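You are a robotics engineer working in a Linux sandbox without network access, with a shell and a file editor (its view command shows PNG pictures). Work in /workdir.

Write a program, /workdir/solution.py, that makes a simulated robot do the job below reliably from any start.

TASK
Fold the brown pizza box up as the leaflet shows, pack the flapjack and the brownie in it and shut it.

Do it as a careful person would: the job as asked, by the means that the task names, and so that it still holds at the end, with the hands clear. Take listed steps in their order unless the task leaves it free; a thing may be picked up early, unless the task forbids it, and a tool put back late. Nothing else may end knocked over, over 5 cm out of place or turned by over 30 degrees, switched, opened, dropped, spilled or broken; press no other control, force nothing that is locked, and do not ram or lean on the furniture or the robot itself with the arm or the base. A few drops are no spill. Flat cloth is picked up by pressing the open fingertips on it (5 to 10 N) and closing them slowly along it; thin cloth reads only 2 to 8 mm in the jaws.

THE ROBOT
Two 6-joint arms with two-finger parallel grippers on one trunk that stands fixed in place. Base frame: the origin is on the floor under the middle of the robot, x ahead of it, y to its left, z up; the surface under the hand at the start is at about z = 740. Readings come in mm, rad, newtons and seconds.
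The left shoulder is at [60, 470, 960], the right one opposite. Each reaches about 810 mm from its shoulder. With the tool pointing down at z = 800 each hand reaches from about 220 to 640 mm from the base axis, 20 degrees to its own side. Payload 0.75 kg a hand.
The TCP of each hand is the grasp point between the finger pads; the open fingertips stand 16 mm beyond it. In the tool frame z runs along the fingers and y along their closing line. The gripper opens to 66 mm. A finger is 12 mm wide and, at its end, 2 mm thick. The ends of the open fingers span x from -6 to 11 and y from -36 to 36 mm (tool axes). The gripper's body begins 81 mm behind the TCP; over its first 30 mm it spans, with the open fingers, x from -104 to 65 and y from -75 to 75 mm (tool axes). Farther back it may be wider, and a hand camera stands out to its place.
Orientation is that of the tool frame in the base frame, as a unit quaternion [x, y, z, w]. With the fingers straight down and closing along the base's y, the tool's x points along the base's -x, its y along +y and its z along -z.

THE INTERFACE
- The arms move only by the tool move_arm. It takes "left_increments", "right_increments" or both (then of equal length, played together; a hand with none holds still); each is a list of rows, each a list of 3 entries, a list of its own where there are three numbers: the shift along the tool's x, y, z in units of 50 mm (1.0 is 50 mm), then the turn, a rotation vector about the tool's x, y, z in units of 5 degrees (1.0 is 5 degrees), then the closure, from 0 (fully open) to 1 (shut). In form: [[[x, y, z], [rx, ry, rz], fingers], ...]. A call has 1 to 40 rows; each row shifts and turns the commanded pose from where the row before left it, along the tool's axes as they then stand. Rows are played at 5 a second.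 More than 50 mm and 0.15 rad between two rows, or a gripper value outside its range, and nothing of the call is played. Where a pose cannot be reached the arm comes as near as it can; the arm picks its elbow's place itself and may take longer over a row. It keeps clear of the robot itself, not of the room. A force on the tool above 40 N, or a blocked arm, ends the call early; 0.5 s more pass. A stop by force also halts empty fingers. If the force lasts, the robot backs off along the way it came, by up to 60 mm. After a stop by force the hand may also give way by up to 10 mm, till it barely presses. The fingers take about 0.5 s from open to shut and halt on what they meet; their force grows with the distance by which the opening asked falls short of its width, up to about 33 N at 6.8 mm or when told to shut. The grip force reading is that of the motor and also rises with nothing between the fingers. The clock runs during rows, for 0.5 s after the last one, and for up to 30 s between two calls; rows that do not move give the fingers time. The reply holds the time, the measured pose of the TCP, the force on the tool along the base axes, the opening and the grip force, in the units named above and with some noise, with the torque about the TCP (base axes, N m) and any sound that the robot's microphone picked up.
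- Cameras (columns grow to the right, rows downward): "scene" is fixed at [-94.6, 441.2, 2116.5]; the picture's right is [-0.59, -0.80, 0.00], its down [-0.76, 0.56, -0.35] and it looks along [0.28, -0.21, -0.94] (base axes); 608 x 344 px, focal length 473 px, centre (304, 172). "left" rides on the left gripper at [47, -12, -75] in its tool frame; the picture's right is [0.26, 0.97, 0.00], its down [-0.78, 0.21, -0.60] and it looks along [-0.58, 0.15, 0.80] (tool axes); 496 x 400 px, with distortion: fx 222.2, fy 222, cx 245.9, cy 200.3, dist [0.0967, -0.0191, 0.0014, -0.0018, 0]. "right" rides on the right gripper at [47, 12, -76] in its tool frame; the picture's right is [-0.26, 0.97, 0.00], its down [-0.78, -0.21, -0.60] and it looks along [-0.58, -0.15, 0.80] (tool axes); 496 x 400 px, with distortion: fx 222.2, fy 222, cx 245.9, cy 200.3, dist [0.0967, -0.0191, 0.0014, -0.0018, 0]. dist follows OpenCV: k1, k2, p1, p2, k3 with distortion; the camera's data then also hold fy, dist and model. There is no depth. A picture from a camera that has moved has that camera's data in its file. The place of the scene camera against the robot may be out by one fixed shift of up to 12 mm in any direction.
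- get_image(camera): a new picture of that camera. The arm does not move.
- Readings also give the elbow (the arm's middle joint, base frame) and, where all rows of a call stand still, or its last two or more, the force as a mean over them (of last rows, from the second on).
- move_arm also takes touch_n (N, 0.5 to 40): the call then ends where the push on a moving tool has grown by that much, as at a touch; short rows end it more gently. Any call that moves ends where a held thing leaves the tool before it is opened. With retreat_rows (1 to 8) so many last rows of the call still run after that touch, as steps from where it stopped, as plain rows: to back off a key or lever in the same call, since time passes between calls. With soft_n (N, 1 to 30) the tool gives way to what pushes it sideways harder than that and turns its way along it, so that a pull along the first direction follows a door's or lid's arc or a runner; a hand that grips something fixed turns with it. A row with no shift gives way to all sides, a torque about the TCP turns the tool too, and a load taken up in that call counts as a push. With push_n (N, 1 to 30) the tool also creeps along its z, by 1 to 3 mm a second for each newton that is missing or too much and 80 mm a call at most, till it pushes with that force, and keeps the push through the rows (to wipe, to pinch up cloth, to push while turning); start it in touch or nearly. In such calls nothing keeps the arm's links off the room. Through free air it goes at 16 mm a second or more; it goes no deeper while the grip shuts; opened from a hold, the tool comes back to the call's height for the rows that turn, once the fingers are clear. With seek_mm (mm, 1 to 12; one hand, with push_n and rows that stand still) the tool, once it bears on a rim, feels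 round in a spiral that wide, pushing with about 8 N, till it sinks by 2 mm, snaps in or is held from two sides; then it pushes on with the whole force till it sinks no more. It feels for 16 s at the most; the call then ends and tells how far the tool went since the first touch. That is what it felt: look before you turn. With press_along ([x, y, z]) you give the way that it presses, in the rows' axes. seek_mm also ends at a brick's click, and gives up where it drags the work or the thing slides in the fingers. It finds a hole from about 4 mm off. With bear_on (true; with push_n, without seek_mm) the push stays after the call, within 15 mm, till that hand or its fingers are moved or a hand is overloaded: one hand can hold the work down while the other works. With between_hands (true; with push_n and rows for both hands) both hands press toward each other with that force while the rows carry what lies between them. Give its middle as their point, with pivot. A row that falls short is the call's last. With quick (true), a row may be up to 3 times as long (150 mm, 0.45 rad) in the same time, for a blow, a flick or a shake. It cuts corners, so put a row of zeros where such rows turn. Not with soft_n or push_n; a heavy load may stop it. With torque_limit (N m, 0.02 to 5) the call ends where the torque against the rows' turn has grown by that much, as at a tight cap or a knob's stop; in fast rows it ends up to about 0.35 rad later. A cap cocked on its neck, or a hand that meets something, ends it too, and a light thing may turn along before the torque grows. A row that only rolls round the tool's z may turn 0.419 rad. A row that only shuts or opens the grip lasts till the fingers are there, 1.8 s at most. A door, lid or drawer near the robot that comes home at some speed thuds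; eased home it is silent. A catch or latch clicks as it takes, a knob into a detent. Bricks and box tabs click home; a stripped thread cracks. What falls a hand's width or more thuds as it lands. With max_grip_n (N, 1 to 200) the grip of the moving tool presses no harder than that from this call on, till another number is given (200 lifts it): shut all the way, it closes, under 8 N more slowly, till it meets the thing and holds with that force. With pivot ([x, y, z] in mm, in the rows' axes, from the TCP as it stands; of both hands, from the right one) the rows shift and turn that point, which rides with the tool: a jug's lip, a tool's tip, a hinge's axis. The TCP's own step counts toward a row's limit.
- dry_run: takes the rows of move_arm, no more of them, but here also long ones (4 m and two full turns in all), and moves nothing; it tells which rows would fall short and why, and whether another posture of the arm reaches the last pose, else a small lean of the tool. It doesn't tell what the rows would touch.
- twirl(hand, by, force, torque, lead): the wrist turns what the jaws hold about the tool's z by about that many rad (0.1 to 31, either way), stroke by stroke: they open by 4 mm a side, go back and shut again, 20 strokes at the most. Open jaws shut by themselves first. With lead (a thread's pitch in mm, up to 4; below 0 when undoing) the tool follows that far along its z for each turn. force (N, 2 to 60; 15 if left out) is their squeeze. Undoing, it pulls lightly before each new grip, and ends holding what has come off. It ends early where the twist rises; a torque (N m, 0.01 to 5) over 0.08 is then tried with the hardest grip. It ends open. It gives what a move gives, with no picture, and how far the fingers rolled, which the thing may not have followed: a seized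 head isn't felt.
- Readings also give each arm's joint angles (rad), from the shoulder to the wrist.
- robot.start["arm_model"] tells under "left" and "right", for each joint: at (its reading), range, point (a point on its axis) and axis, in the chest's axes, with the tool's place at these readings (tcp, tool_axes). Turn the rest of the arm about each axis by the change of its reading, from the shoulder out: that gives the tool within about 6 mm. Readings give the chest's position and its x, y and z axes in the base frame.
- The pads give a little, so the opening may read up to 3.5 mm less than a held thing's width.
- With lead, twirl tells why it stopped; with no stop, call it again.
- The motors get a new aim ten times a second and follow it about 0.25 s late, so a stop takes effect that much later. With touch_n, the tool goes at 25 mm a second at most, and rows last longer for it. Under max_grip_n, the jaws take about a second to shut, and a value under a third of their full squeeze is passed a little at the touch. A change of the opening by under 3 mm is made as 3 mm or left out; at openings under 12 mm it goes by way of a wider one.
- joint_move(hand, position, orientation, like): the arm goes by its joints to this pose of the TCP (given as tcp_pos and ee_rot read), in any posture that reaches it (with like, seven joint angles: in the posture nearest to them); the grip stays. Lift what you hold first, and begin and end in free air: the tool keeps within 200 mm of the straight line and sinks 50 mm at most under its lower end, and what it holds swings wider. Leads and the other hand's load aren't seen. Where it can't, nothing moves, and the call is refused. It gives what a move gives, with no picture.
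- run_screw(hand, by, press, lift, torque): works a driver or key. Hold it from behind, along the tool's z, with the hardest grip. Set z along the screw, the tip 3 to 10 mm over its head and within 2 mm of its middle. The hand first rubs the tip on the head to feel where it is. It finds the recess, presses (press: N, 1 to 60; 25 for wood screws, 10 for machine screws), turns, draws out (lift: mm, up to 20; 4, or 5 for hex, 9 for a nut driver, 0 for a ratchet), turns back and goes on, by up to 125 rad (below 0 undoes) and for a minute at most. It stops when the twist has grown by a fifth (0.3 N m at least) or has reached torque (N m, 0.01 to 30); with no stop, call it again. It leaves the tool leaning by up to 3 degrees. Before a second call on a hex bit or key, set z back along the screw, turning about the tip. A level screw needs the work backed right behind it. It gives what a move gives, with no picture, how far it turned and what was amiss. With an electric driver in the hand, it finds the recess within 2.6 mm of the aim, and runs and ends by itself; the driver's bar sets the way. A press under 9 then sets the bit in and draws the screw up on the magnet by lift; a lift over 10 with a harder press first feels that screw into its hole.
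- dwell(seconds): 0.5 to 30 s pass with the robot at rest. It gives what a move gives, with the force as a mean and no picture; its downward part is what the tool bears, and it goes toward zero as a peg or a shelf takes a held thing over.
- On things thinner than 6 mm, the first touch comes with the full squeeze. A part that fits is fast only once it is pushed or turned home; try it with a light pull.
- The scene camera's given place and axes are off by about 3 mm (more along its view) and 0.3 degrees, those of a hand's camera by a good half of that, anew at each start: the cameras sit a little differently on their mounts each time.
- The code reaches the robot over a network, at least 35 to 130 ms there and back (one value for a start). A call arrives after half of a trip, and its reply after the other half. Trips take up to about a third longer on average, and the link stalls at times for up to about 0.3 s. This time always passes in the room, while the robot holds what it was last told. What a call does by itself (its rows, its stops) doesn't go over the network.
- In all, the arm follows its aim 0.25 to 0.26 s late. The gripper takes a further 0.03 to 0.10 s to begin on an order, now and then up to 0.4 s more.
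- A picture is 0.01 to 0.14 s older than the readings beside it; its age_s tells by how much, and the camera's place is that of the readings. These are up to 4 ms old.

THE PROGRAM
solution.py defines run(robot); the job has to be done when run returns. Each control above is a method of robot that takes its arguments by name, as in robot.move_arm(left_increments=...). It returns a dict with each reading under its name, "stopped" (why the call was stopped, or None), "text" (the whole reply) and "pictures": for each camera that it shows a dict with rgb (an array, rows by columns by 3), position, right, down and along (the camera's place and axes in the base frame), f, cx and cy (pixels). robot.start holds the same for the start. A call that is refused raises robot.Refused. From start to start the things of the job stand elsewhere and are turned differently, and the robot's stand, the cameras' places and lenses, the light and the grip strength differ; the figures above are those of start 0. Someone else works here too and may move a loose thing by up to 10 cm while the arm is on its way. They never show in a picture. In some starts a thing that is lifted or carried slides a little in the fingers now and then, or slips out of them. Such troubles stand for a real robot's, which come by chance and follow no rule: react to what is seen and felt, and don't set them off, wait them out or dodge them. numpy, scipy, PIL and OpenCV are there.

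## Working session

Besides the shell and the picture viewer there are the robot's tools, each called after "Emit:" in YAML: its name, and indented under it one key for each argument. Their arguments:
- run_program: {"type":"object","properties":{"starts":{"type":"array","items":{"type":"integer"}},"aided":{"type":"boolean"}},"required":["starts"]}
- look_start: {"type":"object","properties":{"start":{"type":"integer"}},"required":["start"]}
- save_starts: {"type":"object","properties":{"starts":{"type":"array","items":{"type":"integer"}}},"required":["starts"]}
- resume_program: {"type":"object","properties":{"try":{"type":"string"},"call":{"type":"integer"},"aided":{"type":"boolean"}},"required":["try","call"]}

Start 0 reads:
time_s: 0.0
left_tcp_pos: [353.2, 223.3, 1003.9]
left_ee_rot: [0.001, 1.0, 0.007, -0.008]
left_wrist_force: [0.4, -0.4, 1.1]
left_wrist_torque: [0.0, 0.02, 0.01]
left_grip_width: 65.9
left_grasp_force: 0.0
left_joint angles: [0.7, 0.106, 0.0, 1.625, 0.0, 1.431, 0.696]
left_elbow: [130.0, 410.9, 1251.8]
right_tcp_pos: [342.7, -81.5, 1016.8]
right_ee_rot: [-0.004, 1.0, -0.01, -0.007]
right_wrist_force: [-0.7, 0.1, -0.4]
right_wrist_torque: [0.0, 0.02, 0.01]
right_grip_width: 65.9
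right_grasp_force: 0.2
right_joint angles: [0.942, 0.456, 0.0, 1.072, 0.002, 1.639, 0.934]
right_elbow: [169.0, -319.9, 1203.1]
chest position: [0.1, 0.0, 960.1]
chest axes: [[1.0, 0.0002, 0.0], [-0.0002, 1.0, 0.0], [0.0, 0.0, 1.0]]
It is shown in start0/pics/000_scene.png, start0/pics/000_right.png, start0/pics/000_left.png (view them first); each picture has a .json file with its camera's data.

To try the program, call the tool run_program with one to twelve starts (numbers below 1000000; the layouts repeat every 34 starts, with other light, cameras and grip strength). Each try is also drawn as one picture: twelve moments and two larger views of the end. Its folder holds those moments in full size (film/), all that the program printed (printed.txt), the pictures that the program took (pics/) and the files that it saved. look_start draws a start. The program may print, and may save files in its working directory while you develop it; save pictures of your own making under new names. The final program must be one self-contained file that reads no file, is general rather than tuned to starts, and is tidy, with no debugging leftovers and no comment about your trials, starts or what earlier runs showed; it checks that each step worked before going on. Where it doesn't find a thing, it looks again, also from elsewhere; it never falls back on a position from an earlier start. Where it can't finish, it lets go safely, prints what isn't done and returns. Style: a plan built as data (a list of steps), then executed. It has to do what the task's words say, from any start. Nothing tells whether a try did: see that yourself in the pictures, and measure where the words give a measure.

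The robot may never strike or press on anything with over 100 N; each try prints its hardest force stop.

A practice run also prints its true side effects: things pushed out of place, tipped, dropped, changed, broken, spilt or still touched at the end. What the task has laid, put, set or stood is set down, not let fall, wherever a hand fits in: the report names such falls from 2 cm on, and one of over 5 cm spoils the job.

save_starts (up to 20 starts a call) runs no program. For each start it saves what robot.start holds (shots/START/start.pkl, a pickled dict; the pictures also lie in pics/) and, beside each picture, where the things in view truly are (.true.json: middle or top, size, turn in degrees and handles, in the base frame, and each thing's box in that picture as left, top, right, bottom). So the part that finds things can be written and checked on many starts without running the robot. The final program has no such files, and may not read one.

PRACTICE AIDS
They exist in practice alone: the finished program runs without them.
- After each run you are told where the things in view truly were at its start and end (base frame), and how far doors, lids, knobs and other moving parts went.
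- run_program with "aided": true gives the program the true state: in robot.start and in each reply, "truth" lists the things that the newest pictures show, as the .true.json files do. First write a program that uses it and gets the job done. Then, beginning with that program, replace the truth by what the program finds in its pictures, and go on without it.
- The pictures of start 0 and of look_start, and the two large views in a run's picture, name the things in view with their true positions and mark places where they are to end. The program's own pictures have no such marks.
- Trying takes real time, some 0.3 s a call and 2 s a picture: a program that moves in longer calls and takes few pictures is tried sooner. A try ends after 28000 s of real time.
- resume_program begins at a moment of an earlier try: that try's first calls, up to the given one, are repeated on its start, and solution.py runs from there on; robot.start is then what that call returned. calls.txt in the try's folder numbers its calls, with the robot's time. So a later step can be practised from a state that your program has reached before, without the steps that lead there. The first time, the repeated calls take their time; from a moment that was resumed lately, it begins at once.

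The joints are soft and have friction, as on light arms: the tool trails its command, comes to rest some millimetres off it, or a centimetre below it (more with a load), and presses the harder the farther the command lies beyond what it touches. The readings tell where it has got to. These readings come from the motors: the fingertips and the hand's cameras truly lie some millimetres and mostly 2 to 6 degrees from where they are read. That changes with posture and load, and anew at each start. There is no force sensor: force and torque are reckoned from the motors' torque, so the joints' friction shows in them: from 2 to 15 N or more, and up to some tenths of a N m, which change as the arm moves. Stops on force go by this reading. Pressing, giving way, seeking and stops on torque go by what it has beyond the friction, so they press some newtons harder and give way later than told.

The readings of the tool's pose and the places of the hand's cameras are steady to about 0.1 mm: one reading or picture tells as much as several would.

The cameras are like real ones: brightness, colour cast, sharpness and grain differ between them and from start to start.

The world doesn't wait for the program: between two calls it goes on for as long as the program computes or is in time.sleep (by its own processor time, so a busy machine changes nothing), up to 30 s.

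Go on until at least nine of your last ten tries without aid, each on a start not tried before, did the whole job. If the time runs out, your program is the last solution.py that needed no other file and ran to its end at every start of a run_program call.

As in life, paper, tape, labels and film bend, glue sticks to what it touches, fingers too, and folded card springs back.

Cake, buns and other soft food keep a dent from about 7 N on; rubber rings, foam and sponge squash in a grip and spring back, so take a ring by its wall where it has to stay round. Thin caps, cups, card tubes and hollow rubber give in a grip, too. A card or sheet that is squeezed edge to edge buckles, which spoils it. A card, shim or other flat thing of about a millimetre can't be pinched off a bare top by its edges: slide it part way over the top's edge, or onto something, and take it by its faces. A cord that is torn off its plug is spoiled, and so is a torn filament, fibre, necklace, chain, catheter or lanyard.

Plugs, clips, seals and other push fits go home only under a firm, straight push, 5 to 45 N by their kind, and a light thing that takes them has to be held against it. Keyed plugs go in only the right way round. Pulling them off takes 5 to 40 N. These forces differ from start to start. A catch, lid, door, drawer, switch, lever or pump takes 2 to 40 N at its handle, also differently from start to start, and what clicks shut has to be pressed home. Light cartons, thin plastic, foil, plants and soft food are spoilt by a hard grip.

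```bash
cd /workdir; ls -laR . | head -50; cat start0/pics/*.json; nproc; free -g; python3 -c "import sys; print(sys.version)"; pip list 2>/dev/null
```

```text
.:
total 16
drwxr-xr-x  4 agent agent 4096 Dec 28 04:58 .
drwxr-xr-x 22 root  root  4096 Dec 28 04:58 ..
drwxr-xr-x  2 agent agent 4096 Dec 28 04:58 pics
drwxr-xr-x  3 agent agent 4096 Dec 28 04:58 start0

./pics:
total 8
drwxr-xr-x 2 agent agent 4096 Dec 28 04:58 .
drwxr-xr-x 4 agent agent 4096 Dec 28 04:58 ..

./start0:
total 12
drwxr-xr-x 3 agent agent 4096 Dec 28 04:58 .
drwxr-xr-x 4 agent agent 4096 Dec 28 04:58 ..
drwxr-xr-x 2 agent agent 4096 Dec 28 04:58 pics

./start0/pics:
total 844
drwxr-xr-x 2 agent agent   4096 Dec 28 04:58 .
drwxr-xr-x 3 agent agent   4096 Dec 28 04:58 ..
-rw-r--r-- 1 agent agent    275 Jan  1  1970 000_left.json
-rw-r--r-- 1 agent agent 287726 Jan  1  1970 000_left.png
-rw-r--r-- 1 agent agent    275 Jan  1  1970 000_right.json
-rw-r--r-- 1 agent agent 247641 Jan  1  1970 000_right.png
-rw-r--r-- 1 agent agent    196 Jan  1  1970 000_scene.json
-rw-r--r-- 1 agent agent 302007 Jan  1  1970 000_scene.png
{"position": [305.7, 209.7, 1079.9], "right": [-0.2544, 0.9669, 0.0171], "down": [0.7852, 0.1961, 0.5873], "along": [0.5646, 0.1628, -0.8092], "f": 222.2, "cx": 245.9, "cy": 200.3, "fy": 222.0, "dist": [0.0967, -0.0191, 0.0014, -0.0018, 0], "model": "radial", "age_s": 0.032}{"position": [297.1, -68.7, 1093.3], "right": [0.2475, 0.9687, -0.0215], "down": [0.7853, -0.1877, 0.59], "along": [0.5674, -0.1629, -0.8072], "f": 222.2, "cx": 245.9, "cy": 200.3, "fy": 222.0, "dist": [0.0967, -0.0191, 0.0014, -0.0018, 0], "model": "radial", "age_s": 0.022}{"position": [-94.6, 441.2, 2116.5], "right": [-0.5935, -0.8048, 0.0], "down": [-0.755, 0.5568, -0.3465], "along": [0.2788, -0.2056, -0.9381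], "f": 472.6, "cx": 304.0, "cy": 172.0, "age_s": 0.063}2
               total        used        free      shared  buff/cache   available
Mem:               3           0           3           0           0           3
Swap:              0           0           0
3.13.15 (main, Aug  5 2026, 12:25:43) [GCC 15.3.0]
```

View /workdir/start0/pics/000_scene.png

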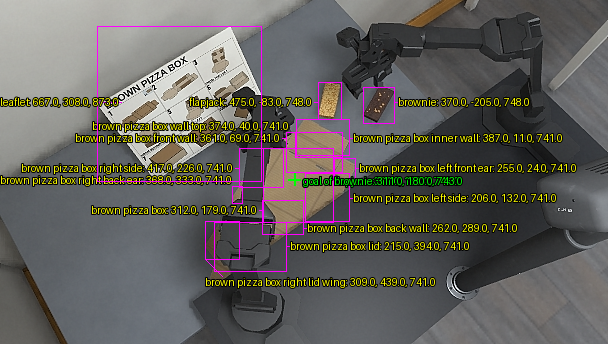

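View /workdir/start0/pics/000_left.png

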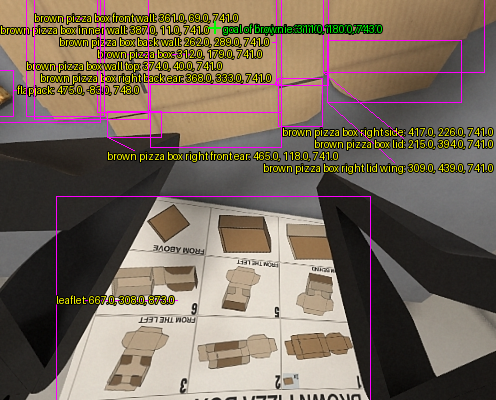

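View /workdir/start0/pics/000_right.png

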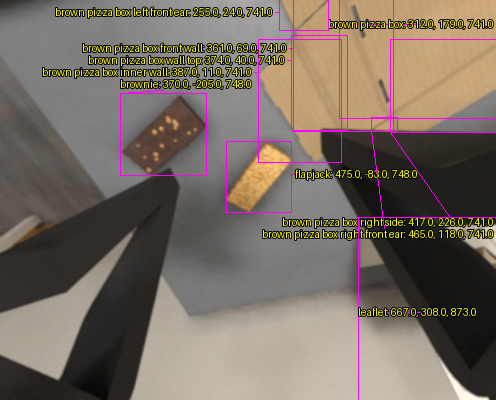

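Emit:
save_starts:
  starts: [0,1,2,3,4,5,6,7,8,9,10,11,12,13,14,15,16]

```text
shots/0: start.pkl, pics/000_scene.true.json, pics/000_right.true.json, pics/000_left.true.json
shots/1: start.pkl, pics/000_scene.true.json, pics/000_right.true.json, pics/000_left.true.json
shots/2: start.pkl, pics/000_scene.true.json, pics/000_right.true.json, pics/000_left.true.json
shots/3: start.pkl, pics/000_scene.true.json, pics/000_right.true.json, pics/000_left.true.json
shots/4: start.pkl, pics/000_scene.true.json, pics/000_right.true.json, pics/000_left.true.json
shots/5: start.pkl, pics/000_scene.true.json, pics/000_right.true.json, pics/000_left.true.json
shots/6: start.pkl, pics/000_scene.true.json, pics/000_right.true.json, pics/000_left.true.json
shots/7: start.pkl, pics/000_scene.true.json, pics/000_right.true.json, pics/000_left.true.json
shots/8: start.pkl, pics/000_scene.true.json, pics/000_right.true.json, pics/000_left.true.json
shots/9: start.pkl, pics/000_scene.true.json, pics/000_right.true.json, pics/000_left.true.json
shots/10: start.pkl, pics/000_scene.true.json, pics/000_right.true.json, pics/000_left.true.json
shots/11: start.pkl, pics/000_scene.true.json, pics/000_right.true.json, pics/000_left.true.json
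shots/12: start.pkl, pics/000_scene.true.json, pics/000_right.true.json, pics/000_left.true.json
shots/13: start.pkl, pics/000_scene.true.json, pics/000_right.true.json, pics/000_left.true.json
shots/14: start.pkl, pics/000_scene.true.json, pics/000_right.true.json, pics/000_left.true.json
shots/15: start.pkl, pics/000_scene.true.json, pics/000_right.true.json, pics/000_left.true.json
shots/16: start.pkl, pics/000_scene.true.json, pics/000_right.true.json, pics/000_left.true.json
```

Emit:
save_starts:
  starts: [17,18,19,20,21,22,23,24,25,26,27,28,29,30,31,32,33]

```text
shots/17: start.pkl, pics/000_scene.true.json, pics/000_right.true.json, pics/000_left.true.json
shots/18: start.pkl, pics/000_scene.true.json, pics/000_right.true.json, pics/000_left.true.json
shots/19: start.pkl, pics/000_scene.true.json, pics/000_right.true.json, pics/000_left.true.json
shots/20: start.pkl, pics/000_scene.true.json, pics/000_right.true.json, pics/000_left.true.json
shots/21: start.pkl, pics/000_scene.true.json, pics/000_right.true.json, pics/000_left.true.json
shots/22: start.pkl, pics/000_scene.true.json, pics/000_right.true.json, pics/000_left.true.json
shots/23: start.pkl, pics/000_scene.true.json, pics/000_right.true.json, pics/000_left.true.json
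shots/24: start.pkl, pics/000_scene.true.json, pics/000_right.true.json, pics/000_left.true.json
shots/25: start.pkl, pics/000_scene.true.json, pics/000_right.true.json, pics/000_left.true.json
shots/26: start.pkl, pics/000_scene.true.json, pics/000_right.true.json, pics/000_left.true.json
shots/27: start.pkl, pics/000_scene.true.json, pics/000_right.true.json, pics/000_left.true.json
shots/28: start.pkl, pics/000_scene.true.json, pics/000_right.true.json, pics/000_left.true.json
shots/29: start.pkl, pics/000_scene.true.json, pics/000_right.true.json, pics/000_left.true.json
shots/30: start.pkl, pics/000_scene.true.json, pics/000_right.true.json, pics/000_left.true.json
shots/31: start.pkl, pics/000_scene.true.json, pics/000_right.true.json, pics/000_left.true.json
shots/32: start.pkl, pics/000_scene.true.json, pics/000_right.true.json, pics/000_left.true.json
shots/33: start.pkl, pics/000_scene.true.json, pics/000_right.true.json, pics/000_left.true.json
```

```bash
cd /workdir; ls -R shots/0; cat shots/0/pics/000_scene.true.json; python3 - <<'E'
import pickle
s=pickle.load(open('shots/0/start.pkl','rb'))
for k,v in s.items():
    if k=='pictures':
        for c,p in v.items(): print(c,{a:(b if a!='rgb' else b.shape) for a,b in p.items()})
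    else: print(k,':',v)
E
```

```text
shots/0:
pics
start.pkl

shots/0/pics:
000_left.json
000_left.png
000_left.true.json
000_right.json
000_right.png
000_right.true.json
000_scene.json
000_scene.png
000_scene.true.json
{"time_s": 0.0, "things": [{"name": "brown pizza box", "centre": [312.0, 179.0, 741.0], "size": [173.0, 183.0, 3.0], "yaw": 24.0, "tilt": 0, "foot_top_z": [740.0, 743.0], "box": [263, 148, 333, 222]}, {"name": "flapjack", "centre": [475.0, -83.0, 748.0], "size": [52.0, 125.0, 16.0], "yaw": 42.0, "tilt": 0, "foot_top_z": [740.0, 756.0], "box": [318, 82, 341, 119]}, {"name": "brown pizza box inside", "top": [311.0, 180.0, 743.0], "size": [146.0, 146.0], "yaw": 24.0}, {"name": "brownie", "centre": [370.0, -205.0, 748.0], "size": [52.0, 125.0, 16.0], "yaw": -156.0, "tilt": 0, "foot_top_z": [740.0, 756.0], "box": [363, 87, 394, 123]}, {"name": "brown pizza box right side", "centre": [417.0, 226.0, 741.0], "moves": "turns", "axis": [0.41, -0.91, 0.0], "pivot": [390.0, 214.0, 741.0], "now": -0.0, "shut_open": [90.0, 0.0], "box": [239, 148, 283, 187]}, {"name": "brown pizza box right back ear", "centre": [368.0, 333.0, 741.0], "handles": [[355.0, 352.0, 741.0]], "moves": "turns", "axis": [0.91, 0.41, 0.0], "pivot": [381.0, 307.0, 741.0], "now": 0.0, "shut_open": [90.0, 0.0], "box": [232, 186, 242, 203]}, {"name": "brown pizza box back wall", "centre": [262.0, 289.0, 741.0], "moves": "turns", "axis": [0.91, 0.41, 0.0], "pivot": [274.0, 262.0, 741.0], "now": -0.0, "shut_open": [90.0, 0.0], "box": [262, 200, 303, 234]}, {"name": "brown pizza box inner wall", "centre": [387.0, 11.0, 741.0], "handles": [[395.0, -7.0, 741.0]], "moves": "turns", "axis": [-0.91, -0.41, 0.0], "pivot": [375.0, 37.0, 741.0], "now": -0.0, "shut_open": [90.0, 0.0], "box": [296, 119, 349, 155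]}, {"name": "brown pizza box wall top", "centre": [374.0, 40.0, 741.0], "moves": "turns", "axis": [-0.91, -0.41, 0.0], "pivot": [372.0, 43.0, 741.0], "now": -0.0, "shut_open": [90.0, 0.0], "box": [295, 132, 342, 157]}, {"name": "brown pizza box right front ear", "centre": [465.0, 118.0, 741.0], "handles": [[470.0, 96.0, 741.0]], "moves": "turns", "axis": [-0.91, -0.41, 0.0], "pivot": [453.0, 146.0, 741.0], "now": -0.0, "shut_open": [90.0, 0.0]}, {"name": "brown pizza box left front ear", "centre": [255.0, 24.0, 741.0], "handles": [[274.0, 8.0, 741.0]], "moves": "turns", "axis": [-0.91, -0.41, 0.0], "pivot": [242.0, 51.0, 741.0], "now": -0.0, "shut_open": [90.0, 0.0], "box": [334, 158, 355, 181]}, {"name": "brown pizza box front wall", "centre": [361.0, 69.0, 741.0], "moves": "turns", "axis": [-0.91, -0.41, 0.0], "pivot": [349.0, 95.0, 741.0], "now": -0.0, "shut_open": [90.0, 0.0], "box": [286, 132, 342, 172]}, {"name": "brown pizza box left side", "centre": [206.0, 132.0, 741.0], "moves": "turns", "axis": [-0.41, 0.91, 0.0], "pivot": [233.0, 143.0, 741.0], "now": 0.0, "shut_open": [90.0, 0.0], "box": [305, 173, 349, 221]}, {"name": "brown pizza box right lid wing", "centre": [309.0, 439.0, 741.0], "handles": [[321.0, 460.0, 741.0]], "moves": "turns", "axis": [0.41, -0.91, 0.0], "pivot": [290.0, 427.0, 741.0], "now": 0.0, "shut_open": [90.0, 0.0], "box": [205, 221, 239, 259]}, {"name": "brown pizza box lid", "centre": [215.0, 394.0, 741.0], "moves": "turns", "axis": [0.91, 0.41, 0.0], "pivot": [251.0, 314.0, 741.0], "now": 0.0, "shut_open": [90.0, 0.0], "box": [214, 222, 286, 271]}, {"name": "leaflet", "centre": [667.0, 308.0, 873.0], "size": [420.0, 193.0, 265.0], "yaw": -90.0, "tilt": 0, "foot_top_z": [740.0, 1005.0], "box": [97, 26, 261, 181]}]}stopped : None
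text : time_s: 0.0
left_tcp_pos: [353.2, 223.3, 1003.9]
left_ee_rot: [0.001, 1.0, 0.007, -0.008]
left_wrist_force: [0.4, -0.4, 1.1]
left_wrist_torque: [0.0, 0.02, 0.01]
left_grip_width: 65.9
left_grasp_force: 0.0
left_joint angles: [0.7, 0.106, 0.0, 1.625, 0.0, 1.431, 0.696]
left_elbow: [130.0, 410.9, 1251.8]
right_tcp_pos: [342.7, -81.5, 1016.8]
right_ee_rot: [-0.004, 1.0, -0.01, -0.007]
right_wrist_force: [-0.7, 0.1, -0.4]
right_wrist_torque: [0.0, 0.02, 0.01]
right_grip_width: 65.9
right_grasp_force: 0.2
right_joint angles: [0.942, 0.456, 0.0, 1.072, 0.002, 1.639, 0.934]
right_elbow: [169.0, -319.9, 1203.1]
chest position: [0.1, 0.0, 960.1]
chest axes: [[1.0, 0.0002, 0.0], [-0.0002, 1.0, 0.0], [0.0, 0.0, 1.0]]
time_s : 0.0
left_tcp_pos : [353.2, 223.3, 1003.9]
left_ee_rot : [0.001, 1.0, 0.007, -0.008]
left_wrist_force : [0.4, -0.4, 1.1]
left_wrist_torque : [0.0, 0.02, 0.01]
left_grip_width : 65.9
left_grasp_force : 0.0
left_joint angles : [0.7, 0.106, 0.0, 1.625, 0.0, 1.431, 0.696]
left_elbow : [130.0, 410.9, 1251.8]
right_tcp_pos : [342.7, -81.5, 1016.8]
right_ee_rot : [-0.004, 1.0, -0.01, -0.007]
right_wrist_force : [-0.7, 0.1, -0.4]
right_wrist_torque : [0.0, 0.02, 0.01]
right_grip_width : 65.9
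right_grasp_force : 0.2
right_joint angles : [0.942, 0.456, 0.0, 1.072, 0.002, 1.639, 0.934]
right_elbow : [169.0, -319.9, 1203.1]
chest position : [0.1, 0.0, 960.1]
chest axes : [[1.0, 0.0002, 0.0], [-0.0002, 1.0, 0.0], [0.0, 0.0, 1.0]]
scene {'position': array([ -94.6,  441.2, 2116.5]), 'right': array([-0.5935, -0.8048,  0.    ]), 'down': array([-0.755 ,  0.5568, -0.3465]), 'along': array([ 0.2788, -0.2056, -0.9381]), 'f': 472.6, 'cx': 304.0, 'cy': 172.0, 'age_s': 0.063, 'rgb': (344, 608, 3)}
right {'position': array([ 297.1,  -68.7, 1093.3]), 'right': array([ 0.2475,  0.9687, -0.0215]), 'down': array([ 0.7853, -0.1877,  0.59  ]), 'along': array([ 0.5674, -0.1629, -0.8072]), 'f': 222.2, 'cx': 245.9, 'cy': 200.3, 'fy': 222.0, 'dist': array([ 0.0967, -0.0191,  0.0014, -0.0018,  0.    ]), 'model': 'radial', 'age_s': 0.022, 'rgb': (400, 496, 3)}
left {'position': array([ 305.7,  209.7, 1079.9]), 'right': array([-0.2544,  0.9669,  0.0171]), 'down': array([0.7852, 0.1961, 0.5873]), 'along': array([ 0.5646,  0.1628, -0.8092]), 'f': 222.2, 'cx': 245.9, 'cy': 200.3, 'fy': 222.0, 'dist': array([ 0.0967, -0.0191,  0.0014, -0.0018,  0.    ]), 'model': 'radial', 'age_s': 0.032, 'rgb': (400, 496, 3)}
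arm_model : {'left': {'at': [0.69953, 0.10699, 0.0, 1.62525, 0.00035, 1.431, 0.69586], 'range': [[-3.05433, 3.05433], [-1.81514, 1.22173], [0.0, 0.0], [0.03491, 3.10669], [-3.05433, 3.05433], [-1.8326, 2.19911], [-3.05433, 3.05433]], 'point': [[60.0, 470.0, -48.1], [60.0, 470.0, 0.0], [60.0, 470.0, 0.0], [129.8, 411.3, 291.9], [280.9, 284.2, 259.8], [356.4, 220.6, 243.7], [354.6, 222.1, 139.0]], 'axis': [[0.0, 0.0, -1.0], [0.6438, 0.7652, 0.0], [0.0, 0.0, 0.0], [0.6438, 0.7652, 0.0], [-0.7552, 0.6354, 0.1608], [0.6438, 0.7652, -0.0003], [0.0168, -0.0137, 0.9998]], 'slides': [False, False, False, False, False, False, False], 'tcp': [353.1, 223.4, 44.0], 'tool_axes': [[-0.9999, 0.0027, 0.0161], [0.0029, 0.9999, 0.0137], [-0.016, 0.0137, -0.9998]]}, 'right': {'at': [0.94161, 0.45536, 0.0, 1.07128, 0.00087, 1.63904, 0.93358], 'range': [[-3.05433, 3.05433], [-1.81514, 1.22173], [0.0, 0.0], [0.03491, 3.10669], [-3.05433, 3.05433], [-1.8326, 2.19911], [-3.05433, 3.05433]], 'point': [[60.0, -470.0, -48.0], [60.0, -470.0, 0.0], [60.0, -470.0, 0.0], [169.1, -320.1, 243.2], [286.7, -158.5, 252.1], [345.5, -77.8, 256.5], [343.9, -79.7, 151.8]], 'axis': [[0.0, 0.0, 1.0], [-0.8085, 0.5885, 0.0], [0.0, 0.0, 0.0], [-0.8085, 0.5885, 0.0], [0.5879, 0.8077, 0.0442], [-0.8085, 0.5884, 0.0009], [-0.0149, -0.0188, -0.9997]], 'slides': [False, False, False, False, False, False, False], 'tcp': [342.6, -81.5, 56.8], 'tool_axes': [[-0.9999, -0.0072, 0.0142], [-0.0075, 0.9998, -0.0187], [-0.0141, -0.0188, -0.9997]]}}
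```

```bash
cd /workdir; python3 - <<'E'
import pickle,numpy as np,cv2
from PIL import Image
for blk in range(3):
    ims=[]
    for i in range(blk*12,blk*12+12):
        if i<34:
            s=pickle.load(open(f'shots/{i}/start.pkl','rb'))
            im=s['pictures']['scene']['rgb'].copy()
            print(i,im.shape,np.round(s['pictures']['scene']['position']),s['left_tcp_pos'],s['right_tcp_pos'])
            im=cv2.resize(im,(608,344))
            cv2.putText(im,str(i),(5,25),0,1,(255,0,0),2)
        else: im=np.zeros((344,608,3),np.uint8)
        ims.append(im)
    Image.fromarray(np.vstack([np.hstack(ims[r*3:r*3+3]) for r in range(4)])).save(f'/tmp/m{blk}.png')
E
```

```text
0 (344, 608, 3) [ -95.  441. 2116.] [353.2, 223.3, 1003.9] [342.7, -81.5, 1016.8]
1 (344, 608, 3) [ 738. -826. 1799.] [364.7, 204.0, 980.6] [333.8, -114.1, 1028.3]
2 (344, 608, 3) [  93.  779. 1464.] [340.4, 94.0, 979.9] [313.9, -162.8, 1057.5]
3 (344, 608, 3) [  54.  830. 1423.] [343.3, 83.4, 1019.4] [360.6, -210.2, 1053.0]
4 (344, 608, 3) [ 585. -873. 1618.] [345.3, 353.0, 1017.3] [392.6, -609.0, 933.7]
5 (344, 608, 3) [ -20.  936. 1909.] [406.3, 247.7, 1001.4] [333.1, -115.2, 983.5]
6 (344, 608, 3) [-178.  476. 1667.] [348.8, 52.6, 976.2] [324.0, -264.0, 1067.3]
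7 (344, 608, 3) [  840. -1040.  1736.] [325.7, 474.9, 1020.9] [408.7, -560.9, 930.1]
8 (344, 608, 3) [ 514. -892. 2123.] [392.6, 362.0, 995.8] [392.7, -609.4, 964.2]
9 (344, 608, 3) [  48.  100. 1848.] [297.4, 426.6, 1024.2] [282.5, 45.5, 940.8]
10 (344, 608, 3) [ 163. -162. 1830.] [412.6, 295.8, 970.3] [346.5, -60.0, 968.5]
11 (344, 608, 3) [ 280. -855. 1548.] [407.0, 362.5, 1055.3] [392.0, -609.2, 932.7]
12 (344, 608, 3) [-121. -748. 1954.] [349.6, 46.5, 969.2] [312.7, -319.9, 1048.8]
13 (344, 608, 3) [  856. -1339.  2088.] [353.3, 327.8, 970.5] [388.5, -620.2, 973.6]
14 (344, 608, 3) [-118. -251. 1623.] [382.2, 253.0, 984.7] [334.2, -111.6, 1015.2]
15 (344, 608, 3) [ 818. -585. 1416.] [432.1, 343.2, 1043.2] [340.6, -85.9, 986.2]
16 (344, 608, 3) [  92.  724. 1565.] [328.5, 130.9, 993.6] [338.3, -98.5, 1032.4]
17 (344, 608, 3) [  25. -317. 1727.] [434.7, 345.8, 1026.0] [343.7, -73.0, 966.8]
18 (344, 608, 3) [ 165.  746. 1676.] [381.6, 263.2, 1057.5] [343.9, -74.9, 1008.4]
19 (344, 608, 3) [ -53.  881. 1525.] [441.8, 253.9, 986.9] [443.3, -732.7, 934.3]
20 (344, 608, 3) [-252. -629. 1426.] [340.8, 91.5, 1008.3] [367.9, -197.7, 990.8]
21 (344, 608, 3) [ 520. -614. 1851.] [385.8, 359.9, 1037.1] [400.8, -586.5, 935.9]
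22 (344, 608, 3) [-133.   10. 1481.] [352.1, 5.6, 985.9] [345.0, -422.2, 1028.5]
23 (344, 608, 3) [  519. -1018.  2029.] [417.3, 361.3, 1043.4] [350.0, -24.5, 971.0]
24 (344, 608, 3) [  73.  877. 1540.] [320.4, 269.3, 1070.1] [286.2, -27.8, 1049.7]
25 (344, 608, 3) [ 540. -873. 1468.] [423.7, 355.7, 975.9] [392.3, -608.5, 936.1]
26 (344, 608, 3) [  11. -326. 1640.] [281.9, 66.4, 1060.8] [400.0, -244.9, 1008.6]
27 (344, 608, 3) [ 297. -470. 1513.] [351.1, 372.7, 997.0] [287.4, 5.4, 1049.4]
28 (344, 608, 3) [ 147.  875. 1591.] [312.8, 165.4, 1035.1] [330.2, -124.1, 1037.2]
29 (344, 608, 3) [ 107. -131. 1805.] [351.3, -5.4, 963.6] [431.2, -407.1, 1049.7]
30 (344, 608, 3) [-562.  924. 2137.] [334.5, 113.9, 1027.5] [372.4, -188.2, 1022.7]
31 (344, 608, 3) [ 298. -710. 1698.] [385.4, 390.3, 1060.7] [397.8, -599.6, 985.4]
32 (344, 608, 3) [ 711. -984. 1071.] [348.6, 378.6, 1047.0] [399.8, -590.1, 931.3]
33 (344, 608, 3) [-522. -911. 2122.] [287.9, 24.2, 1032.3] [382.5, -309.2, 1072.0]
```

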